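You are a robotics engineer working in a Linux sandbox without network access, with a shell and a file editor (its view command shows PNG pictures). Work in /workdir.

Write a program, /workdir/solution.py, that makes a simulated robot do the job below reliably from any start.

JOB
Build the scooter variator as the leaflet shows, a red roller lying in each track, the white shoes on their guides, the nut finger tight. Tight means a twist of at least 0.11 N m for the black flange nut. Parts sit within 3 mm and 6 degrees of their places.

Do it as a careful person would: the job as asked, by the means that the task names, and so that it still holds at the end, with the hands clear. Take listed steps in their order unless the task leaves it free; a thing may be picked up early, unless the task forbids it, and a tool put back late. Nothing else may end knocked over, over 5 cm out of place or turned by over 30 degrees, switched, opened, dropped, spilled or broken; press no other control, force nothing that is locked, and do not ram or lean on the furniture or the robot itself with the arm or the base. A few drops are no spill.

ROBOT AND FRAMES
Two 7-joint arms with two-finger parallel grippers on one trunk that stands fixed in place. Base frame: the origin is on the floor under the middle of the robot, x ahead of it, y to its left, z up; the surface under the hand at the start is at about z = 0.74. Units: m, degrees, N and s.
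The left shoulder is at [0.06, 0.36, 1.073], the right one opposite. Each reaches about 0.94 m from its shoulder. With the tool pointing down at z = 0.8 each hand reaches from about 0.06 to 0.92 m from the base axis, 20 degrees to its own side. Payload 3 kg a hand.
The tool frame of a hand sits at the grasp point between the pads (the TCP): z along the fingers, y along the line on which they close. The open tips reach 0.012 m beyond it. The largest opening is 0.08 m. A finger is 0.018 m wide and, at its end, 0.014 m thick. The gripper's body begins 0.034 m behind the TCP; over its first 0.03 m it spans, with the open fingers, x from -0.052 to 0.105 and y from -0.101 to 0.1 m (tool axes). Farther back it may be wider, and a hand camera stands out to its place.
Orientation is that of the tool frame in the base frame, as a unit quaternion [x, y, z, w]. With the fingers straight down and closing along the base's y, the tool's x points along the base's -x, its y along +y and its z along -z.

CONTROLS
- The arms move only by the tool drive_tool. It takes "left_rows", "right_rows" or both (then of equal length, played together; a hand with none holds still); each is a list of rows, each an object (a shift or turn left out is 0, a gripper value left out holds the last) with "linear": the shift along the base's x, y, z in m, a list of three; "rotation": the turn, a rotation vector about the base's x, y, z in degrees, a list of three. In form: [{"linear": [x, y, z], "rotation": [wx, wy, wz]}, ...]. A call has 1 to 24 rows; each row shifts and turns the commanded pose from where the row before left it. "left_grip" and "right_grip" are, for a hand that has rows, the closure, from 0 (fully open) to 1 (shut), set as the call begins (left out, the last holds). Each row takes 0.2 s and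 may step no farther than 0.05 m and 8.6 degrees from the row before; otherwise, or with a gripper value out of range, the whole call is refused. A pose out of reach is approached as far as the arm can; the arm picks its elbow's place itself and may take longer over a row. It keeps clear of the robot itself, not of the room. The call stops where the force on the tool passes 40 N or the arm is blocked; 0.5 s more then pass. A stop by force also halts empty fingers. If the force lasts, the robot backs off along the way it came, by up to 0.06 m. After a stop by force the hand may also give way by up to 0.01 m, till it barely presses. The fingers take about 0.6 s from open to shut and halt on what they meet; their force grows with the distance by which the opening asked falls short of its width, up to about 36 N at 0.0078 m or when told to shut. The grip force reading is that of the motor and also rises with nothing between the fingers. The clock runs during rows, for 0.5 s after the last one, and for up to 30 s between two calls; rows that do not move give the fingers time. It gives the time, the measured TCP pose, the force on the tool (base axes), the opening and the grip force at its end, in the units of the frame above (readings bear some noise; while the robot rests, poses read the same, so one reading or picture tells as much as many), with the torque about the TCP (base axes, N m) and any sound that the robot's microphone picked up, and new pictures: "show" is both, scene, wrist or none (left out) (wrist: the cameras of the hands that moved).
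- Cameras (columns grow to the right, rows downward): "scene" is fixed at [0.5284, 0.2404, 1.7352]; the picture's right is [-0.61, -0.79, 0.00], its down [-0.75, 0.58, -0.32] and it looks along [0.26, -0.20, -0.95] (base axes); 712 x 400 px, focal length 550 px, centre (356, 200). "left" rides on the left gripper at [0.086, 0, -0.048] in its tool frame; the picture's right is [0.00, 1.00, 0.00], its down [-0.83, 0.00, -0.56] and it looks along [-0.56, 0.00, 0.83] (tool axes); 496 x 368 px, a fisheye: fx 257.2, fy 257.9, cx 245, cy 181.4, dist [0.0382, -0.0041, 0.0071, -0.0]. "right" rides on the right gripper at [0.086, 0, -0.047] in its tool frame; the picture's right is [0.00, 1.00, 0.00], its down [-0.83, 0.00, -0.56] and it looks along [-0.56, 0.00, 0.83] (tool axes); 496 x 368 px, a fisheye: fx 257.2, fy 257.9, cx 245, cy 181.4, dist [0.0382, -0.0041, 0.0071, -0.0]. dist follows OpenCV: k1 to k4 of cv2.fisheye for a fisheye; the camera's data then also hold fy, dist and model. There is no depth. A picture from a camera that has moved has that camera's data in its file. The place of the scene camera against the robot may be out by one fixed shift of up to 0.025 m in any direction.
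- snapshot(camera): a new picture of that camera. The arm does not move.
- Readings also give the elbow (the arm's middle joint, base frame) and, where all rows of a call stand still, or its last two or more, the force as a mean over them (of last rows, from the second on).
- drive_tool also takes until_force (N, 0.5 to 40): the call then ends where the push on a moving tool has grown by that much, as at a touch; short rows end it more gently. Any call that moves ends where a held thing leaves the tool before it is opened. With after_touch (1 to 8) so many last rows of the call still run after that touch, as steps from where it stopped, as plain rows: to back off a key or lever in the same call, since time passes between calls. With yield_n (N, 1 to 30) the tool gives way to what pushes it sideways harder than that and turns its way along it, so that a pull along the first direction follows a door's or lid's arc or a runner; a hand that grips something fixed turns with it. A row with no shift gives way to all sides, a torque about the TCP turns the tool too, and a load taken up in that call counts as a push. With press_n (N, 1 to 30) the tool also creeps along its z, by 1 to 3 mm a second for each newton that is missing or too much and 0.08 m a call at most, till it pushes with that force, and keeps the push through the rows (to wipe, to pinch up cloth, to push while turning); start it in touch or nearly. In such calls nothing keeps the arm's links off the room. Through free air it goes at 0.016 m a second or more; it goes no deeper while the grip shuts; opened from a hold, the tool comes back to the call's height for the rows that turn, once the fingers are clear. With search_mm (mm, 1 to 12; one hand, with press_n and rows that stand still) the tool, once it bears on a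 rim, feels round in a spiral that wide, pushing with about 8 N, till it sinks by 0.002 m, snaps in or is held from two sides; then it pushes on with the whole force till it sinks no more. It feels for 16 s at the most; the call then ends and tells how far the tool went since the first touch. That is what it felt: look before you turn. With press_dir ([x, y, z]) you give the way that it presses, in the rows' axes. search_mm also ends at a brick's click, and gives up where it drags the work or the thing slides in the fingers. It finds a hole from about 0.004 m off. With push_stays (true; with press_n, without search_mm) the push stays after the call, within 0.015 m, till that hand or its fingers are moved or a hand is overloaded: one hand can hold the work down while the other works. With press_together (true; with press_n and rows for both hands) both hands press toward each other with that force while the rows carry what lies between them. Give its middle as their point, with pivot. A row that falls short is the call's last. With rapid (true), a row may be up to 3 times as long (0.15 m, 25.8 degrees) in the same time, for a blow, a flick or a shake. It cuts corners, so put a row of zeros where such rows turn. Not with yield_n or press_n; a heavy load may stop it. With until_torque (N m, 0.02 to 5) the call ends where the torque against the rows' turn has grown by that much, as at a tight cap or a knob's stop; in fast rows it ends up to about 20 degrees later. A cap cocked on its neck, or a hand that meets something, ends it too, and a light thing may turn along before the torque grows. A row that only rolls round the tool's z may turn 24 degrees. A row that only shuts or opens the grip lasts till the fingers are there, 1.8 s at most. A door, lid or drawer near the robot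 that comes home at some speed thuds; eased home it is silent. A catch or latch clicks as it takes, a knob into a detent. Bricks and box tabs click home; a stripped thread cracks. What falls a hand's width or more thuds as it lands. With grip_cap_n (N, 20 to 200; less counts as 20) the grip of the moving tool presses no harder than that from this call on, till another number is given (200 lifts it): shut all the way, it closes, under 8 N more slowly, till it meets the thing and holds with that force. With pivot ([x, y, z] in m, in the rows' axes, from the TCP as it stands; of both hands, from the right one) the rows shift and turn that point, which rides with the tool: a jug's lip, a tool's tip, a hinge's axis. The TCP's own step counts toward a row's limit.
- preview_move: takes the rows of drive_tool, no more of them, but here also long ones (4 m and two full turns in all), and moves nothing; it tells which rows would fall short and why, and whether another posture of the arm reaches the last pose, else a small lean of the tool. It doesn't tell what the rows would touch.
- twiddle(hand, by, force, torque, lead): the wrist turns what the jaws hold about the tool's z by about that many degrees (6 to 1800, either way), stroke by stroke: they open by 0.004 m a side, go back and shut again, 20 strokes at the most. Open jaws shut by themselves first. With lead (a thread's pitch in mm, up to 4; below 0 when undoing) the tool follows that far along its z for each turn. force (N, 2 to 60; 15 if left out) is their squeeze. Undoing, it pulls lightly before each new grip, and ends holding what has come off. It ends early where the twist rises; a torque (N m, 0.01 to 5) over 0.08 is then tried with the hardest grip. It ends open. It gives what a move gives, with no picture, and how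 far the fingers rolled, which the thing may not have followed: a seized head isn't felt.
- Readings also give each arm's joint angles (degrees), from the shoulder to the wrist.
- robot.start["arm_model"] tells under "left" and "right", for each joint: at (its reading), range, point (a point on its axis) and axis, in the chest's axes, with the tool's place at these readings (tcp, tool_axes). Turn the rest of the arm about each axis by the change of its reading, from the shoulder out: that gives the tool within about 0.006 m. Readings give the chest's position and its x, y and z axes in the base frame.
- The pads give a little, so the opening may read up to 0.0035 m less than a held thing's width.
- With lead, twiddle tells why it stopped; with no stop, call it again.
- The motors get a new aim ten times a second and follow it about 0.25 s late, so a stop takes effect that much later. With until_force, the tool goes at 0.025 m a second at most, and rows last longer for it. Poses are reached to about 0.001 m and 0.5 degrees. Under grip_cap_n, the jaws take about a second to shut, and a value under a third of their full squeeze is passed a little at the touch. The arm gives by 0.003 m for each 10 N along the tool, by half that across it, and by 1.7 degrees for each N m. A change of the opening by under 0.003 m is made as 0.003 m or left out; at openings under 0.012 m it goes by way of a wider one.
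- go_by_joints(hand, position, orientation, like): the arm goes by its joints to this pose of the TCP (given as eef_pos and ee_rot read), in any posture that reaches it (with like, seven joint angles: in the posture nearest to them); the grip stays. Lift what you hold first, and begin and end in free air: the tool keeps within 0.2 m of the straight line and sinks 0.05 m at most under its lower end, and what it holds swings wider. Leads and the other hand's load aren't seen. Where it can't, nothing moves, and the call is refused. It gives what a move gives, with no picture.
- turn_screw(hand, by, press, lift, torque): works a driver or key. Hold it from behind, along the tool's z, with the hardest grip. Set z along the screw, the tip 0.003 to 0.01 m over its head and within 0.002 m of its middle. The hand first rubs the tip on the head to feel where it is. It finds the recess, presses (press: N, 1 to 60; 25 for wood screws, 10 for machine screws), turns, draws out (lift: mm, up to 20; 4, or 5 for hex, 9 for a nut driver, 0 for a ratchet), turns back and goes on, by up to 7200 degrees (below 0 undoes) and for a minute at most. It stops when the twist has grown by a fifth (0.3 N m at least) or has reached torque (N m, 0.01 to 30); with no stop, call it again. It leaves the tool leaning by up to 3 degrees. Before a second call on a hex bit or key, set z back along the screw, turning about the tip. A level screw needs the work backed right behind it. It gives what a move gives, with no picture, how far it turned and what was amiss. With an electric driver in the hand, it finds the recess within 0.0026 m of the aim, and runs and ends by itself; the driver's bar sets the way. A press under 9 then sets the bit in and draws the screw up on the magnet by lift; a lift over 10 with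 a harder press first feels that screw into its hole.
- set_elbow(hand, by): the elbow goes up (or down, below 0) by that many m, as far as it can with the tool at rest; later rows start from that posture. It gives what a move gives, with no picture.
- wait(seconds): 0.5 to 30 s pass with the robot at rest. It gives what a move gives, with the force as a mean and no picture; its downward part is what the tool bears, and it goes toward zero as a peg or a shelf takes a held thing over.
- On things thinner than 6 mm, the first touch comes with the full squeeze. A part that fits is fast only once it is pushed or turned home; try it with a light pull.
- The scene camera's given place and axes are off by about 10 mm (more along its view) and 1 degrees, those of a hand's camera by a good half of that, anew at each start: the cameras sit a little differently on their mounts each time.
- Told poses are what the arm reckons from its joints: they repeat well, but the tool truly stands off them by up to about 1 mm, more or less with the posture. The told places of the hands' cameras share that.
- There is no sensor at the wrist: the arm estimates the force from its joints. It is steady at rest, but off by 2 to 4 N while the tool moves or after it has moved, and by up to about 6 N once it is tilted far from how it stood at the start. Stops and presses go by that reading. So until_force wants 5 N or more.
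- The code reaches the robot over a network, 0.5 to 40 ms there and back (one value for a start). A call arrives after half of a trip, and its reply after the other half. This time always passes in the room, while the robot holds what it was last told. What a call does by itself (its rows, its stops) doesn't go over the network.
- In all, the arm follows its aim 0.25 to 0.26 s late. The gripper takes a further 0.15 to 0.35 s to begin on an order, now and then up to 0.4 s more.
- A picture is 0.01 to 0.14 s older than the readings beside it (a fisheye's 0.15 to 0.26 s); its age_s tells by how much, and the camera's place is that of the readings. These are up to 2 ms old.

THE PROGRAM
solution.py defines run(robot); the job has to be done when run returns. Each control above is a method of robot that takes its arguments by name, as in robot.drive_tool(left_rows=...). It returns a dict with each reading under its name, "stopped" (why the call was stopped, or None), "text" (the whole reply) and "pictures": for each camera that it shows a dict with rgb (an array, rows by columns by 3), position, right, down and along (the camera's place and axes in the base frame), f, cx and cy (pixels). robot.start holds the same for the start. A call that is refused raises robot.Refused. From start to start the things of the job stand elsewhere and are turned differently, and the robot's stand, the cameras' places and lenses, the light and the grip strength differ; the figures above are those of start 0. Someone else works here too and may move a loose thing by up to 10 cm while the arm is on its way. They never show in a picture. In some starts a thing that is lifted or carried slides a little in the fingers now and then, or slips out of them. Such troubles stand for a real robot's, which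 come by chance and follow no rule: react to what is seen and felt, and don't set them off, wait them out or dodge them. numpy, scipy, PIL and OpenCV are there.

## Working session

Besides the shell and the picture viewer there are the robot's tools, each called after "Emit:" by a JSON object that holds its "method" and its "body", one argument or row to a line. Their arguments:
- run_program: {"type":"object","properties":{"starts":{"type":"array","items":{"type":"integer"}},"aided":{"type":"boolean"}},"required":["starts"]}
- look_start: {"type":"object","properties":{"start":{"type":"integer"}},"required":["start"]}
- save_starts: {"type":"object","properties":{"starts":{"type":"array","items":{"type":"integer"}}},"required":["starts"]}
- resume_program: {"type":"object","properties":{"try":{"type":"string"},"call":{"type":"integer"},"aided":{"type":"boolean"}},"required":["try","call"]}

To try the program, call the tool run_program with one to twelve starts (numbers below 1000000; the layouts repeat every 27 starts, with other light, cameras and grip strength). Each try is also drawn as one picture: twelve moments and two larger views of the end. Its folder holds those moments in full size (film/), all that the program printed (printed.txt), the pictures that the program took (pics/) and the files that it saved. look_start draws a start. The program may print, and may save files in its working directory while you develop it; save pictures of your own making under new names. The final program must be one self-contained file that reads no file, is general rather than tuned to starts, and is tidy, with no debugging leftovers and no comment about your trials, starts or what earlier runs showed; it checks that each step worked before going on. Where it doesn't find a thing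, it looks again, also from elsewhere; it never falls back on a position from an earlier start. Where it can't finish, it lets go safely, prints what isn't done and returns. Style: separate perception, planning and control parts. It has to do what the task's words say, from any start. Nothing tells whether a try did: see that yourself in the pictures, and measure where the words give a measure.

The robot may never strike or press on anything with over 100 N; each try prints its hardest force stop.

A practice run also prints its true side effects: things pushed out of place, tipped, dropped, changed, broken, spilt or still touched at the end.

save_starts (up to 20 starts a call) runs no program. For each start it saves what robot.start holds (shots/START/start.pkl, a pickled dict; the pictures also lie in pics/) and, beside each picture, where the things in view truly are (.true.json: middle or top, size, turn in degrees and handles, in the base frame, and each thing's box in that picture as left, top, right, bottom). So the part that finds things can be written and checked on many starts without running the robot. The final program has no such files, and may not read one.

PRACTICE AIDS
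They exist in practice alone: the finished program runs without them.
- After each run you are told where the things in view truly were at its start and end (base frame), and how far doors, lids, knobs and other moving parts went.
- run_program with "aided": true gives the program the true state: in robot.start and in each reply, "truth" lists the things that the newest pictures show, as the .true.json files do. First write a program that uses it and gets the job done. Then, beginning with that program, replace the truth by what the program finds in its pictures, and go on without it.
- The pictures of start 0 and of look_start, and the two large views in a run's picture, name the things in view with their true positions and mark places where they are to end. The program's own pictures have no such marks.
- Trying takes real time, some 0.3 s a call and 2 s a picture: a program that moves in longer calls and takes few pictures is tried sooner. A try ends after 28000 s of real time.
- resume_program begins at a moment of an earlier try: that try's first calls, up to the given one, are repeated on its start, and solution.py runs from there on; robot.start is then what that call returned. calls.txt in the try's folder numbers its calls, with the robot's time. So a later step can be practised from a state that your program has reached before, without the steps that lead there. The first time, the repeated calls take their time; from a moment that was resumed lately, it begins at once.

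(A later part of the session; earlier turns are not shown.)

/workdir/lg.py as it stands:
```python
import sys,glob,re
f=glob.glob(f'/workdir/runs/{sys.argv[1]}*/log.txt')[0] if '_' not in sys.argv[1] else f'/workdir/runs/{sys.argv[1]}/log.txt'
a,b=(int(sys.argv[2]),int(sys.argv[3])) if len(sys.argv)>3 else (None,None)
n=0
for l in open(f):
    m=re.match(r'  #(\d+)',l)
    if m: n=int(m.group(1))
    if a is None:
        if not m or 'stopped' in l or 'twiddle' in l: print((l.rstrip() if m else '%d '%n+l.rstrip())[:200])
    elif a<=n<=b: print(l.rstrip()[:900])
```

Emit:
{"method": "resume_program", "body": {
  "try": "033_start36",
  "call": 279,
  "aided": true
}}

```text
start 36: the program ran to its end; ended at 824 s after 120 calls; force stops 0; side effects: none; picture: runs/035_start36/film.png
truly, at the start (base frame, m): pulley sleeve middle [0.662, -0.08, 0.761], turned -66.0 degrees; ramp plate middle [0.838, -0.074, 0.747], turned -93.0 degrees; red roller weight middle [0.755, 0.38, 0.757], turned -90.0 degrees; red roller weight middle [0.749, 0.306, 0.757], turned -90.0 degrees; red roller weight middle [0.755, 0.28, 0.757], turned -90.0 degrees; red roller weight middle [0.853, 0.358, 0.757], turned -90.0 degrees; red roller weight middle [0.855, 0.33, 0.757], turned -90.0 degrees; red roller weight middle [0.855, 0.28, 0.757], turned -90.0 degrees; white guide shoe middle [0.891, -0.186, 0.749], turned -5.0 degrees; white guide shoe middle [0.649, -0.201, 0.749], turned 13.0 degrees; white guide shoe middle [0.77, -0.168, 0.749], turned -23.0 degrees; black flange nut middle [0.812, -0.278, 0.746], turned -117.0 degrees
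truly, at the end (base frame, m): ramp plate middle [0.785, 0.06, 0.801], turned 151.0 degrees; white guide shoe middle [0.891, -0.186, 0.749], turned -5.0 degrees; white guide shoe middle [0.649, -0.201, 0.749], turned 13.0 degrees; white guide shoe middle [0.77, -0.168, 0.749], turned -23.0 degrees; black flange nut middle [0.812, -0.278, 0.746], turned -117.0 degrees; black damper rubber middle [0.685, -0.492, 0.754], turned -90.0 degrees; black damper rubber middle [0.685, -0.577, 0.754], turned -90.0 degrees; black damper rubber middle [0.81, -0.492, 0.754], turned -90.0 degrees; black damper rubber middle [0.81, -0.577, 0.754], turned -90.0 degrees
#354 Setback: no ramp plate is to be seen within reach.
#398 The variator is built and its nut is tight.
```

```bash
cd /workdir; python lg.py 035_start36 | cut -c1-140 | head -40
```

```text
0 === recover ramp plate 0 call 281 clock None
285 inspect 783.8 61.1 860.8 230
285 known:
287  fixture -0.0 0.3 0.2 / -0.0 0.0 -0.2 0.38
289  fixture -0.5 0.1 0.2 / -0.1 0.0 -0.1 0.69
289  evidence ramp plate 0 2 0.18
289  seen nothing
289 compared
289 known:
289 === fit ramp plate 0 call 289 clock 541.6
291 inspect 875.2 60.4 740.5 260
291 known:
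293 inspect 645.2 60.4 740.5 260
293 known:
295 inspect 875.2 -59.6 740.5 260
295 known:
297 inspect 875.2 180.4 740.5 260
297 known:
299 inspect 645.2 -59.6 740.5 260
299 known:
301 inspect 645.2 180.4 740.5 260
301 known:
306 inspect 875.2 -219.6 740.5 260
306 known:
308 inspect 645.2 -219.6 740.5 260
308 known:
311 inspect 875.2 340.4 740.5 260
311 known:
313 inspect 645.2 340.4 740.5 260
313 known:
316 inspect 875.2 -379.6 740.5 260
316 known:
318 inspect 645.2 -379.6 740.5 260
318 known:
322 inspect 875.2 60.4 740.5 190
322 known:
325 inspect 645.2 60.4 740.5 190
325 known:
327 inspect 875.2 -59.6 740.5 190
327 known:
```

```bash
cd /workdir && ls && wc -l src/*.py && cat build.py
```

```text
__pycache__
build.py
cfg.txt
crop.py
dev.py
devlib.py
dr.py
ed.py
edge.py
fitfix.py
fitparts.py
geo.py
hook1.py
hook2.py
hook3.py
hook4.py
hook5.py
hook6.py
lg.py
mont.py
pics
runs
sh2.py
shots
show.py
solution.py
src
src_v1
src_v2
src_v3
src_v4
src_v5
src_v6
start0
t1.py
t10.py
t11.py
t12.py
t13.py
t14.py
t15.py
t16.py
t17.py
t18.py
t19.py
t2.py
t20.py
t21.py
t22.py
t23.py
t24.py
t25.py
t26.py
t27.py
t28.py
t29.py
t3.py
t30.py
t31.py
t32.py
t33.py
t4.py
t5.py
t6.py
t7.py
t8.py
t9.py
tmp
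   169 src/a_geometry.py
   218 src/b_models.py
   289 src/c_vision.py
   467 src/d_parts.py
   438 src/e_plan.py
   144 src/f_control.py
   434 src/g_task.py
   110 src/z_debug.py
  2269 total
import glob,sys
s=''.join(open(f).read() for f in sorted(glob.glob('/workdir/src/[a-g]_*.py')))
if len(sys.argv)>1:
    open('/workdir/cfg.txt','w').write(sys.argv[1]); s+=open('/workdir/src/z_debug.py').read()
compile(s,'solution.py','exec'); open('/workdir/solution.py','w').write(s); print(len(s.splitlines()),'lines')
```

```bash
cd /workdir && cat src/a_geometry.py src/b_models.py
```

```text
"""Builds the scooter variator: sleeve, six rollers, ramp plate, three guide shoes, flange nut.

The right hand brings far parts within reach of the left hand, which does the assembly.
Lengths are in mm, angles in degrees, forces in N; a pose is a 4 x 4 matrix.
"""
import copy
import functools
import itertools

import cv2
import numpy as np
from numpy.lib.stride_tricks import sliding_window_view
from scipy.spatial.transform import Rotation

# ======================================================================================
# Geometry
# ======================================================================================

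UP = np.array([0.0, 0.0, 1.0])


def pose(position=(0, 0, 0), rotation=None):
    result = np.eye(4)
    result[:3, 3] = position
    if rotation is not None:
        result[:3, :3] = rotation
    return result


def turn(vector):
    """Rotation matrix of a rotation vector."""
    return cv2.Rodrigues(np.radians(np.asarray(vector, float)))[0]


def turn_vector(rotation):
    return Rotation.from_matrix(rotation[:3, :3]).as_rotvec(degrees=True)


def spin(yaw):
    return turn([0, 0, yaw])


def heading(yaw):
    return spin(yaw)[:, 0]


def bearing(vector):
    vector = np.asarray(vector)
    return np.degrees(np.arctan2(vector[..., 1], vector[..., 0]))


def wrap(angle, period=360):
    return (angle + period / 2) % period - period / 2


def angle_between(a, b):
    return np.degrees(np.arctan2(np.linalg.norm(np.cross(a, b)), np.dot(a, b)))


def turn_onto(a, b):
    """The shortest rotation that takes direction a to direction b."""
    axis = np.cross(a, b)
    return turn(axis / (np.linalg.norm(axis) + 1e-12) * angle_between(a, b))


def invert(frame):
    return pose(-frame[:3, 3] @ frame[:3, :3], frame[:3, :3].T)


def apply(frame, points):
    """Points carried into a frame, or into each of a stack of frames."""
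    origin = frame[:3, 3] if frame.ndim == 2 else frame[..., None, :3, 3]
    return np.asarray(points, float) @ np.swapaxes(frame[..., :3, :3], -1, -2) + origin


def shifted(frame, offset):
    result = frame.copy()
    result[..., :3, 3] += offset
    return result


def nudged(frame, step):
    """The frame shifted by step[:3] and turned about its own origin by step[3:], in outer axes."""
    return pose(frame[:3, 3] + step[:3], turn(step[3:6]) @ frame[:3, :3])


def gap(a, b):
    """Level distance between two points."""
    return float(np.hypot(a[0] - b[0], a[1] - b[1]))


def lattice(xs, ys, zs):
    return np.array(list(itertools.product(xs, ys, zs)), float)


class Shape:
    """A rigid body: points along its edges, and the boxes and tubes that hide what lies behind.
    solids holds (corner points, colour class) for each of these, a wide ring in pieces."""

    def __init__(self, tint="grey", shiny=False):
        self.tint, self.shiny = tint, shiny
        self.points = np.zeros((0, 3))
        self.tangents = np.zeros((0, 3))
        self.boxes, self.tubes, self.outlines, self.solids = [], [], [], []

    def add(self, points, tangents):
        self.points = np.vstack([self.points, points])
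        self.tangents = np.vstack([self.tangents, tangents])

    def line(self, start, end, count, yaw=0):
        start, end = spin(yaw) @ start, spin(yaw) @ end
        along = (np.arange(count)[:, None] + 1) / (count + 1)
        self.add(start + (end - start) * along, np.tile((end - start) / np.linalg.norm(end - start), (count, 1)))

    def loop(self, corners, z, count):
        for a, b in zip(corners, corners[1:] + corners[:1]):
            self.line((*a, z), (*b, z), count)

    def arc(self, radius, z, count, first=0, last=360):
        a = np.radians(first + (last - first) * (np.arange(count) + 0.5) / count)
        self.add(np.c_[radius * np.cos(a), radius * np.sin(a), np.full(count, z)],
                 np.c_[-np.sin(a), np.cos(a), np.zeros(count)])

    def box(self, a, b, yaw=0, tint=None):
        self.boxes.append((np.minimum(a, b), np.maximum(a, b), spin(yaw)))
        self.solids.append((lattice(*zip(a, b)) @ spin(yaw).T, tint or self.tint))

    def tube(self, inner, outer, bottom, top, outline=0):
        self.tubes.append((inner, outer, bottom, top))
        if outline:
            self.outlines.append((outer, np.linspace(bottom, top, outline + 2)[1:-1]))
        ring = np.array([lattice((inner, outer), [0], (bottom, top)) @ spin(yaw).T for yaw in range(0, 361, 15)])
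        pieces = [ring[k:k + 2] for k in range(len(ring) - 1)] if inner > 20 else [ring]
        self.solids += [(piece.reshape(-1, 3), self.tint) for piece in pieces]

    def edges(self, eye, up):
        """Edge points and their tangents, with the outlines of round sides as seen from eye.
        A shiny side that lies level shows best where it mirrors the horizon."""
        points, tangents = [self.points], [self.tangents]
        for (radius, heights), side in itertools.product(self.outlines, (-1, 1)):
            lines = [(bearing(eye) + side * np.degrees(np.arccos(min(1.0, radius / (gap(eye, (0, 0)) + 1e-9)))), heights)]
            if self.shiny and abs(up[2]) < 0.5:
                lines.append((bearing(up) + wrap(bearing(eye) - bearing(up)) / 2 + side * 45,
                              np.linspace(heights[0], heights[-1], 4 * len(heights))))
            for yaw, along in lines:
                points.append(radius * heading(yaw) + along[:, None] * UP)
                tangents.append(np.tile(UP, (len(along), 1)))
        return np.vstack(points), np.vstack(tangents)

    def hides(self, points, eye, skin=0.25):
        rays = eye - points + 1e-7
        rays /= np.linalg.norm(rays, axis=1, keepdims=True)
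        hidden = np.zeros(len(points), bool)
        for low, high, axes in self.boxes:
            origin, ray = points @ axes, rays @ axes + 1e-12
            a, b = (low - origin) / ray, (high - origin) / ray
            hidden |= np.maximum(a, b).min(1) - np.maximum(np.minimum(a, b).max(1), 0) > skin
        level = (rays[:, :2] ** 2).sum(1)
        closest = -(points[:, :2] * rays[:, :2]).sum(1) / level
        for inner, outer, bottom, top in self.tubes:
            a, b = (bottom - points[:, 2]) / rays[:, 2], (top - points[:, 2]) / rays[:, 2]
            enter, leave = np.maximum(np.minimum(a, b), 0), np.maximum(a, b)
            inside = []
            for radius in (outer - 0.02, inner):
                half = np.sqrt(np.maximum(closest ** 2 - ((points[:, :2] ** 2).sum(1) - radius ** 2) / level, 0))
                inside.append(np.maximum(np.minimum(closest + half, leave) - np.maximum(closest - half, enter), 0))
            hidden |= inside[0] - inside[1] > skin
        return hidden


# ======================================================================================
# Models of the fixture, the parts and the fingers
# ======================================================================================

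TRACKS = (30, 90, 150, 210, 270, 330)
GUIDES = (0, 120, 240)
BASE_HALF, BASE_TOP, RACK_TOP = 69.9, 10.0, 8.0
WALL_TOP, RIM_TOP, PLATE_TOP, GUIDE_TOP, SHAFT_TOP = 41.7, 48.9, 57.0, 65.8, 82.0
FINGER_TIP = 12.0


def base_shape():
    shape = Shape()
    corners = [(BASE_HALF * a, BASE_HALF * b) for a, b in ((1, 1), (-1, 1), (-1, -1), (1, -1))]
    shape.loop(corners, BASE_TOP, 16)
    shape.loop(corners, 0.5, 16)
    shape.box((-BASE_HALF, -BASE_HALF, 0), (BASE_HALF, BASE_HALF, BASE_TOP))
    shape.tube(47.55, 51.45, 20, RIM_TOP)
    shape.tube(0, 52, 15, 25)
    shape.arc(51.45, RIM_TOP, 70)
    shape.arc(47.55, RIM_TOP, 70)
    shape.tube(0, 7.5, 20, SHAFT_TOP - 3)
    return shape


def pulley_shape():
    shape = Shape()
    shape.tube(47.55, 51.45, 20, RIM_TOP)
    shape.arc(51.45, RIM_TOP, 70)
    shape.arc(47.55, RIM_TOP, 70)
    shape.tube(12.9, 16.9, 20, 45.1)
    shape.arc(16.9, 45.1, 30)
    shape.arc(12.9, 45.1, 30)
    shape.tube(0, 7.5, 43, 62, outline=4)
    shape.tube(0, 5.9, 62, SHAFT_TOP, outline=6)
    shape.arc(5.7, SHAFT_TOP, 12)
    for yaw, side in itertools.product(TRACKS, (-1, 1)):
        for y in (8.8, 10.6):
            shape.line((18, side * y, WALL_TOP), (46, side * y, WALL_TOP), 5, yaw)
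        shape.box((15, side * 8.8, 20), (46, side * 10.6, WALL_TOP), yaw)
    for yaw in GUIDES:
        shape.box((40, -2, 20), (51, 2, GUIDE_TOP), yaw)
        for y in (-2, 2):
            shape.line((40, y, GUIDE_TOP), (51, y, GUIDE_TOP), 4, yaw)
            for x in (40, 51):
                shape.line((x, y, RIM_TOP), (x, y, GUIDE_TOP), 5, yaw)
    return shape


def fixture_shape(base_yaw):
    """Pulley and base as one, in the pulley's frame."""
    shape = pulley_shape()
    for yaw, z in itertools.product(base_yaw + np.arange(0, 360, 90), (0.5, BASE_TOP)):
        shape.line((BASE_HALF, -BASE_HALF, z), (BASE_HALF, BASE_HALF, z), 16, yaw)
    shape.box((-BASE_HALF, -BASE_HALF, 0), (BASE_HALF, BASE_HALF, BASE_TOP), base_yaw, "blue")
    for yaw in base_yaw + np.arange(0, 360, 90):
        shape.box((50, 50, 0), (66, 66, BASE_TOP + 7), yaw)
    shape.tube(0, 52, 15, 25)
    return shape


def rack_shape():
    """A wooden strip, bolted down at both ends, with ridges between which the rollers lie."""
    shape = Shape("wood")
    shape.box((-88, -14, 0), (88, 14, RACK_TOP))
    for yaw in (0, 180):
        shape.line((-88, 14, RACK_TOP), (88, 14, RACK_TOP), 30, yaw)
        shape.line((88, -14, RACK_TOP), (88, 14, RACK_TOP), 12, yaw)
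        shape.box((74, -6, 0), (86, 6, RACK_TOP + 5), yaw, "grey")
        for x in (9.5, 40.5, 59.5):
            shape.box((x - 1.5, -14, 0), (x + 1.5, 14, RACK_TOP + 3.5), yaw)
            for edge in (x - 1.5, x + 1.5):
                shape.line((edge, -14, RACK_TOP + 3.5), (edge, 14, RACK_TOP + 3.5), 4, yaw)
    return shape


def sleeve_shape():
    shape = Shape(shiny=True)
    shape.tube(7.9, 11.9, -20.6, 20.6, outline=6)
    for z in (-20.6, 20.6):
        shape.arc(11.9, z, 28)
        shape.arc(7.9, z, 24)
    return shape


def roller_shape():
    shape = Shape("red")
    shape.tube(0, 8.95, -6.85, 6.85, outline=7)
    for z in (-6.85, 6.85):
        shape.arc(8.95, z, 24)
        shape.arc(5.5, z, 8)
    return shape


def plate_shape():
    shape = Shape("gold")
    for yaw in GUIDES:
        for z in (0, 3):
            shape.arc(46, z, 22, yaw + 9, yaw + 111)
            shape.line((34.1, -6.3, z), (34.1, 6.3, z), 5, yaw)
            for y in (-6.3, 6.3):
                shape.line((34.1, y, z), (45.5, y, z), 5, yaw)
        for y in (-1, 1):
            shape.box((30, 6.3 * y, 0), (44, 14 * y, 3), yaw)
        for k in range(7):
            shape.box((20, -6.3, 0), (45.5, 6.3, 3), yaw + 18 + 14 * k)
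    shape.tube(7.8, 34.1, 0, 3)
    shape.tube(7.8, 11.9, 3, 15, outline=4)
    shape.arc(11.9, 15, 20)
    shape.arc(7.8, 15, 20)
    shape.arc(11.9, 3, 20)
    return shape


def shoe_shape():
    shape = Shape()
    for back, half, z, count in ((-8, 9, 17.8, 5), (-5.5, 5.7, 0, 3)):
        shape.loop([(8, half), (back, half), (back, -half), (8, -half), (8, -2.4), (-0.6, -2.4), (-0.6, 2.4), (8, 2.4)], z, count)
    for y in (-1, 1):
        shape.box((-8, 2.4 * y, 6.7), (8, 9 * y, 17.8))
        shape.box((-5.5, 2.4 * y, 0), (8, 5.7 * y, 6.7))
        shape.line((8, 2.4 * y, 0), (8, 2.4 * y, 17.8), 6)
        shape.line((-8, 9 * y, 6.7), (8, 9 * y, 6.7), 5)
        shape.line((8, 5.7 * y, 6.7), (8, 9 * y, 6.7), 2)
        for x in (-8, 8):
            shape.line((x, 9 * y, 6.7), (x, 9 * y, 17.8), 4)
        for x in (-5.5, 8):
            shape.line((x, 5.7 * y, 0), (x, 5.7 * y, 6.7), 2)
    shape.line((-8, -9, 6.7), (-8, 9, 6.7), 5)
    shape.box((-8, -9, 6.7), (-0.6, 9, 17.8))
    shape.box((-5.5, -5.7, 0), (-0.6, 5.7, 6.7))
    return shape


def nut_shape():
    """The corners of the hexagon lie on the x axis, so that two flats face along y."""
    shape = Shape()
    corners = [tuple(9.76 * heading(yaw)[:2]) for yaw in range(0, 360, 60)]
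    shape.loop(corners, 12.9, 5)
    shape.loop(corners, 1.8, 3)
    for corner in corners:
        shape.line((*corner, 1.8), (*corner, 12.9), 3)
    for yaw in (0, 60, 120):
        shape.box((-4.88, -8.45, 1), (4.88, 8.45, 12.9), yaw)
    shape.tube(0, 11.9, 0, 1.8)
    shape.arc(6.2, 12.9, 20)
    shape.arc(11.9, 1.8, 20)
    shape.arc(11.9, 0, 24)
    shape.arc(6.2, 0, 16)
    return shape


def pad_shape(opening):
    """The edges of both finger pads that the hand's own camera sees, in the tool frame."""
    shape = Shape()
    front, back, half = 10.2, -5.35, 8.5
    for side in (-1, 1):
        def corner(x, y, z):
            return x, side * (opening / 2 + y), z
        shape.line(corner(half, 1, front), corner(half, 9.4, front), 7)
        shape.line(corner(half, 9.4, front), corner(half, 9.5, back), 10)
        shape.line(corner(half, 8, back), corner(-half, 8, back), 6)
        shape.line(corner(-half, 1, back), corner(-half, 9, back), 6)
        shape.line(corner(half, 14.35, front), corner(half, 14.45, back), 6)
    return shape


def finger_shape(opening):
    """Boxes that enclose both fingers, in the tool frame."""
    shape = Shape("hand")
    for side in (-1, 1):
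        for x, inner, outer, back, front in ((9.5, -0.4, 16, -6, 12.8), (10.5, 7, 24, -16, -5), (12, 12, 31, -45, -14)):
            shape.box((-x, side * (opening / 2 + inner), back), (x, side * (opening / 2 + outer), front))
    return shape


class Kind:
    """A kind of part, of which the variator takes count pieces.

    middle is the height of its middle in its own frame, radius its largest level radius,
    period its symmetry about its own z (0: round, and alike at both ends).
    rests lists how it can lie on a level top, the usual way first: (turn vector, height of its
    origin, symmetry of the heading); basin is the lean from which it safely drops onto one of them.
    pinches lists how it can be held, the way for fitting first: (closing directions, width, height
    of the point between the pads)."""

    def __init__(self, name, count, shape, middle, radius, period, basin, rests, pinches):
        self.name, self.count, self.shape, self.tint = name, count, shape, shape.tint
        self.middle, self.radius, self.period, self.basin = middle * UP, radius, period, basin
        self.rests = [(pose((0, 0, height), turn(vector)), symmetry) for vector, height, symmetry in rests]
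        self.pinches = pinches

    def equal(self, yaw, flipped=False):
        """The nearest turn, in the part's own frame, that leaves it looking the same."""
        step = self.period or 1
        return pose(rotation=spin(step * round(yaw / step)) @ turn((180 * (flipped and not self.period), 0, 0)))

    def quarter_turns(self, rest):
        """How often a part that lies this way has to be turned over to lie the usual way."""
        return round(angle_between(self.rests[rest][0][2, :3], self.rests[0][0][2, :3]) / 90)


BASE, PULLEY, RACK = base_shape(), pulley_shape(), rack_shape()
RADIAL, AXIAL = [heading(yaw) for yaw in range(0, 360, 10)], [UP, -UP]
SLEEVE = Kind("sleeve", 1, sleeve_shape(), 0, 12, 0, 8,
              [((0, 0, 0), 21, 0), ((0, 90, 0), 12, 180)], [(RADIAL, 24, 0), (AXIAL, 42, 0)])
ROLLER = Kind("roller", 6, roller_shape(), 0, 11.5, 0, 18,
              [((90, 0, 0), 9, 180), ((0, 0, 0), 7, 0)], [(AXIAL, 14, 0), (RADIAL, 18, 0)])
PLATE = Kind("ramp plate", 1, plate_shape(), 3, 46, 120, 12, [((0, 0, 0), 0, 120)], [(RADIAL, 24, 12.5)])
SHOE = Kind("shoe", 3, shoe_shape(), 10, 12, 360, 8,
            [((0, 0, 0), 0, 360), ((180, 0, 0), 17.8, 360), ((0, 90, 0), 8, 360), ((0, -90, 0), 8, 360),
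             ((90, 0, 0), 9, 360), ((-90, 0, 0), 9, 360)],
            [(RADIAL[9::18], 18, 11), (RADIAL[::18], 16, 11), (AXIAL, 18, 8.9)])
NUT = Kind("nut", 1, nut_shape(), 6, 12, 60, 36,
           [((0, 0, 0), 0, 60), ((180, 0, 0), 12.9, 60), ((107.3, 0, 0), 11.9, 360)],
           [(RADIAL[3::6], 17, 11), (RADIAL, 24, 1), (AXIAL, 13, 6.5)])
KINDS = (SLEEVE, ROLLER, PLATE, SHOE, NUT)
```

```bash
cd /workdir && cat src/c_vision.py
```

```text
# ======================================================================================
# Perception: cameras and the fitting of shapes to pictures
# ======================================================================================

FIXED = 0.01


class Picture:
    """One picture with its lens. 'told' is the camera pose that the robot reports."""

    def __init__(self, data):
        self.rgb = np.ascontiguousarray(data["rgb"])
        self.image = cv2.GaussianBlur(self.rgb.astype(np.float32), (0, 0), 0.6)
        self.focal = np.array([data["f"], data.get("fy", data["f"])], float)
        self.centre = np.array([data["cx"], data["cy"]], float)
        self.dist = np.array(data["dist"], float) if data.get("model") == "fisheye" else None
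        axes = np.array([data["right"], data["down"], data["along"]], float).T
        self.told = pose(np.array(data["position"]) * 1000, Rotation.from_matrix(axes).as_matrix())
        self._field = None

    def _stretch(self, angle):
        return 1 + sum(k * angle ** (2 * i + 2) for i, k in enumerate(self.dist))

    def project(self, points):
        """Pixels of points given in the camera frame."""
        if self.dist is None:
            scale = 1 / np.maximum(points[..., 2], 1e-6)
        else:
            radius = np.hypot(points[..., 0], points[..., 1]) + 1e-9
            angle = np.arctan2(radius, points[..., 2])
            scale = angle * self._stretch(np.minimum(angle, 1.4)) / radius
        return points[..., :2] * scale[..., None] * self.focal + self.centre

    def rays(self, pixels):
        """Directions, in the camera frame, of pixels."""
        flat = (np.asarray(pixels, float) - self.centre) / self.focal
        radius = np.linalg.norm(flat, axis=-1, keepdims=True) + 1e-9
        angle = np.arctan(radius)
        if self.dist is not None:
            for _ in range(8):
                angle = radius / self._stretch(angle)
        return np.concatenate([flat / radius * np.sin(angle), np.cos(angle)], -1)

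    def inside(self, pixels, margin=5):
        return np.all((pixels > margin) & (pixels < np.array(self.rgb.shape[1::-1]) - 1 - margin), -1)

    def from_above(self, camera, centre, half, step):
        """The picture laid onto the level plane through centre, and each cell's place."""
        ticks = np.arange(-half, half + step, step)
        places = np.stack([*np.meshgrid(centre[0] + ticks, centre[1] + ticks, indexing="ij"),
                           np.full((len(ticks),) * 2, centre[2])], -1)
        pixels = self.project(apply(invert(camera), places)).astype(np.float32)
        return cv2.remap(self.image, pixels[..., 0], pixels[..., 1], cv2.INTER_LINEAR), places

    def edge_field(self):
        """Per pixel, the edge direction as a doubled angle; length 1 on a clear edge, 0 off it."""
        if self._field is None:
            image = cv2.GaussianBlur(np.sqrt(self.image + 6) * 20, (0, 0), 0.6)
            gx, gy = (cv2.Sobel(image, cv2.CV_32F, *order, scale=1 / 8) for order in ((1, 0), (0, 1)))
            xx, yy, xy = (cv2.GaussianBlur(a.mean(-1), (0, 0), 0.6) for a in (gx * gx, gy * gy, gx * gy))
            floor = 4 + 2 * np.median(xx + yy)
            self._field = np.stack([xx - yy, 2 * xy], -1) / (xx + yy + floor)[..., None]
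        return self._field

    def nearest_edges(self, pixels, normals, reach):
        """Offset along each normal to the likeliest edge within reach, and how far to trust it."""
        steps = np.arange(-reach - 1.5, reach + 1.51, 0.5)
        across = normals[:, ::-1] * [-1, 1]
        profile = 0
        for side in (-1, 0, 1):
            grid = ((pixels + side * across)[:, None] + steps[:, None] * normals[:, None]).astype(np.float32)
            profile += cv2.remap(self.image, grid[..., 0], grid[..., 1], cv2.INTER_CUBIC,
                                 borderMode=cv2.BORDER_REPLICATE) / 3
        slope = np.sqrt(((profile[:, 2:] - profile[:, :-2]) ** 2).mean(-1))
        before, here, after, steps = slope[:, :-2], slope[:, 1:-1], slope[:, 2:], steps[2:-2]
        merit = ((here >= before) & (here > after)) * np.sqrt(here) * np.exp(-0.5 * (steps / (0.6 * reach)) ** 2)
        best = np.arange(len(pixels)), merit.argmax(1)
        bend = np.minimum(before[best] - 2 * here[best] + after[best], -1e-6)
        trust = (merit[best] > 0) * np.clip((here[best] - 2) / 6, 0, 1)
        return (trust > 0) * (steps[best[1]] + 0.25 * (before[best] - after[best]) / bend), trust


class Shot(Picture):
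    """A hand camera's picture, with the hand's pose and opening, the camera's place on the hand
    and the colour in which it shows the bench."""

    def __init__(self, data, hand, opening, mount=None, wood=None):
        super().__init__(data)
        self.hand, self.opening, self.wood = hand, opening, wood
        self.mount = invert(hand) @ self.told if mount is None else mount
        self.blockers = [(finger_shape(opening), hand)]
        self._red = None

    @property
    def camera(self):
        return self.hand @ self.mount

    def among(self, bodies):
        """The same shot, known to have these posed shapes in view besides the fingers."""
        shot = copy.copy(self)
        shot.blockers, shot._red = self.blockers[:1] + bodies, None
        return shot

    def within(self, mask):
        """The same shot, with its edges counting only in and next to a mask."""
        shot = self.among(self.blockers[1:])
        shot._field = self.edge_field() * cv2.dilate(mask.astype(np.uint8), np.ones((7, 7)))[..., None]
        return shot

    def for_kind(self, kind):
        """The shot as it shows this kind of part best: for a red one, blind to grey and to wood."""
        if kind.tint != "red":
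            return self
        if self._red is None:
            self._red = copy.copy(self)
            self._red.image = np.clip(self.image @ np.float32([[1.6] * 3, [-3.0] * 3, [1.4] * 3]) + 70, 0, 400)
            self._red._field = None
        return self._red

    def pixels(self, points):
        return self.project(apply(invert(self.camera), points))

    def sharpness(self, point):
        """Pixels to the mm at a point."""
        return self.focal[0] / np.linalg.norm(point - self.camera[:3, 3])

    def on_plane(self, pixels, origin, normal=UP):
        eye, rays = self.camera[:3, 3], self.rays(pixels) @ self.camera[:3, :3].T
        return eye + rays * (((origin - eye) @ normal) / (rays @ normal))[..., None]

    def sees(self, points, own=None):
        """Which of these points lie in the picture with nothing known, but their own shape, in front of them."""
        clear = self.inside(self.pixels(points))
        for shape, frame in self.blockers:
            if shape is not own:
                back = invert(frame)
                clear &= ~shape.hides(apply(back, points), apply(back, self.camera[:3, 3]))
        return clear

    def trace(self, shape, local):
        """The visible edge points of a shape posed in the camera frame, their pixels and normals."""
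        eye = invert(local)[:3, 3]
        points, tangents = shape.edges(eye, (self.camera @ local)[2, :3])
        keep = ~shape.hides(points, eye)
        if shape.boxes or shape.tubes:
            keep &= self.sees(apply(self.camera @ local, points), shape)
        points, tangents = points[keep], tangents[keep]
        pixels = self.project(apply(local, points))
        along = self.project(apply(local, points + tangents)) - pixels
        return points, pixels, along[:, ::-1] * [-1, 1] / (np.linalg.norm(along, axis=1, keepdims=True) + 1e-9)

    def match(self, shape, frame, span=0):
        """How well the shape's edges agree with the picture (0 to 1), at the best shift within
        span pixels, and that shift; None if too little of the shape is in view."""
        _, pixels, normals = self.trace(shape, invert(self.camera) @ frame)
        if len(pixels) < 0.2 * len(shape.points):
            return None, np.zeros(2)
        field = cv2.copyMakeBorder(self.edge_field(), span, span, span, span, cv2.BORDER_CONSTANT)
        columns, rows = np.rint(np.clip(pixels, 0, np.array(self.rgb.shape[1::-1]) - 1)).astype(int).T
        windows = sliding_window_view(field, (2 * span + 1, 2 * span + 1), axis=(0, 1))[rows, columns]
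        doubled = np.c_[normals[:, 0] ** 2 - normals[:, 1] ** 2, 2 * normals[:, 0] * normals[:, 1]]
        scores = np.tensordot(doubled.astype(np.float32), windows, 2) / len(pixels)
        row, column = np.unravel_index(scores.argmax(), scores.shape)
        return float(scores.max()), np.array([column - span, row - span], float)


def align(sights, sigma, reaches, start=None):
    """Least-squares fit of shapes to the edges in pictures.

    sights holds (shot, shape, place), where place(x) is the shape's pose in the camera frame.
    x is drawn toward 0 by its prior spread sigma; reaches are the search widths, in pixels."""
    sigma = np.asarray(sigma, float)
    u = np.zeros(len(sigma)) if start is None else start / sigma
    for reach in reaches:
        slopes, misses, trusts = [np.zeros((0, len(u)))], [np.zeros(0)], [np.zeros(0)]
        for shot, shape, place in sights:
            points, pixels, normals = shot.trace(shape, place(u * sigma))
            if len(points) == 0:
                continue
            offsets, trust = shot.nearest_edges(pixels, normals, reach)
            moved = [shot.project(apply(place((u + step) * sigma), points)) for step in 1e-3 * np.eye(len(u))]
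            slopes.append(((np.array(moved) - pixels) * normals).sum(-1).T * 1e3)
            misses.append(offsets)
            trusts.append(trust)
        slope, miss, trust = np.vstack(slopes), np.concatenate(misses), np.concatenate(trusts)
        step = np.zeros(len(u))
        for k in range(12):
            weight = trust / (1 + ((slope @ step - miss) / max(0.6, 0.5 * reach * 0.8 ** k)) ** 2) ** 2
            step = np.linalg.solve(slope.T @ (slope * weight[:, None]) + np.eye(len(u)), slope.T @ (weight * miss) - u)
        u = u + step
    return u * sigma


def refine(shots, shape, frame, axes, sigma, reaches=(3, 2, 1.5)):
    """The pose of a shape fitted to the shots; sigma is its freedom along and about the given axes."""
    local = invert(axes) @ frame
    sights = [(shot, shape, lambda x, view=invert(shot.camera) @ axes: view @ nudged(np.eye(4), x) @ local)
              for shot in shots]
    return axes @ nudged(np.eye(4), align(sights, sigma, reaches)) @ local


def scan(shot, shape, frames, span, anchor=(0, 0, 0), normal=UP):
    """Each pose slid within its plane to where it suits the shot best: (score, pose), best first."""
    found = []
    for frame in frames:
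        score, shift = shot.match(shape, frame, span)
        if score is not None:
            point = apply(frame, anchor)
            found.append((score, shifted(frame, shot.on_plane(shot.pixels(point) + shift, point, normal) - point)))
    return sorted(found, key=lambda item: -item[0])


# ======================================================================================
# Perception: the fixture and the calibration of the hand cameras
# ======================================================================================


def is_blue(image):
    red, green, blue = np.moveaxis(image, -1, 0)
    return (blue > 1.45 * red + 6) & (blue > 1.1 * green)


def find_base(picture, camera, centre, half):
    """Rough pose of the blue base, found as a square of its size; None if there is none."""
    step = 2.0
    image, places = picture.from_above(camera, centre + BASE_TOP * UP, half, step)
    count, labels, stats, _ = cv2.connectedComponentsWithStats(
        cv2.morphologyEx(is_blue(image).astype(np.uint8), cv2.MORPH_CLOSE, np.ones((3, 3))))
    for label in sorted(range(1, count), key=lambda k: -stats[k, cv2.CC_STAT_AREA])[:4]:
        middle, sides, yaw = cv2.minAreaRect(places[labels == label][:, :2].astype(np.float32))
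        if max(abs(side - 2 * BASE_HALF) for side in sides) < 22:
            return pose((*middle, centre[2]), spin(wrap(yaw, 90)))
    return None


def mount_from_pads(shots):
    """The camera's place on the hand, as far as the fingers in its pictures tell it."""
    pads = [pad_shape(shot.opening) for shot in shots]
    nominal, best = shots[0].mount, (-1.0, None)
    for depth in np.arange(-12, 12.1, 2):
        guess = nominal @ pose((0, 0, depth))
        tip = apply(invert(guess), (8, 0, 4))
        shifts, scores = [], []
        for shot, shape in zip(shots, pads):
            score, shift = shot.match(shape, shot.camera @ invert(guess), 40)
            scores.append(score)
            shifts.append(shift)
        if np.mean(scores) > best[0]:
            seen = shots[0].rays(shots[0].project(tip) + np.median(shifts, 0)) * np.linalg.norm(tip)
            best = np.mean(scores), guess @ pose(tip - seen)
    sights = [(shot, shape, lambda x: invert(nudged(best[1], x))) for shot, shape in zip(shots, pads)]
    return nudged(best[1], align(sights, [4, 4, 4, 0.5, 0.5, 0.5], (4, 3, 2, 1.5)))


def calibrate(shots, fixture):
    """From shots of the bare fixture: the camera's place on the hand, the poses of the base and
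    of the pulley, and how well they fit.

    Each shot may stand a little off the pose that the arm reports for it."""
    mount = mount_from_pads(shots)
    for shot in shots:
        shot.mount = mount
    seen = [found[0][1] for found in (scan(shot, BASE, [fixture], 25, (0, 0, 25)) for shot in shots) if found]
    fixture = pose(np.median([frame[:3, 3] for frame in seen], 0), fixture[:3, :3])
    sigma = [3, 3, 3, 1, 1, 1] + [4, 4, 3, 0.15, 0.15, 3] + [0.25, 0.25, 0.25, 0.06, 0.06, 0.06] * len(shots)

    def fit(frames, reaches, start=None):
        sights = [(shot, pad_shape(shot.opening), lambda x: invert(nudged(mount, x))) for shot in shots]
        for (k, shot), (shape, frame) in itertools.product(enumerate(shots), frames):
            sights.append((shot, shape, lambda x, k=k, hand=shot.hand, frame=frame:
                           invert(nudged(hand, x[12 + 6 * k:]) @ nudged(mount, x)) @ nudged(fixture, x[6:]) @ frame))
        return align(sights, sigma, reaches, start)

    x = fit([(BASE, np.eye(4))], (7, 5, 3, 2))
    for shot in shots:
        shot.mount = nudged(mount, x)
    turns = [pose(rotation=spin(yaw)) for yaw in range(-60, 60, 2)]
    on_base = max(turns, key=lambda t: sum(shot.match(PULLEY, nudged(fixture, x[6:]) @ t, 1)[0] or 0 for shot in shots))
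    pulley = nudged(fixture, x[6:]) @ on_base
    pulley = refine(shots, PULLEY, pulley, pulley, [FIXED] * 5 + [2])
    on_base = pose(rotation=spin(bearing((invert(nudged(fixture, x[6:])) @ pulley)[:3, 0])))
    x = fit([(BASE, np.eye(4)), (PULLEY, on_base)], (2, 1.5), x)
    mount, base = nudged(mount, x), nudged(fixture, x[6:])
    for shot in shots:
        shot.mount = mount
    score = np.mean([shot.match(PULLEY, base @ on_base, 2)[0] or 0 for shot in shots])
    return mount, base, base @ on_base, score
```

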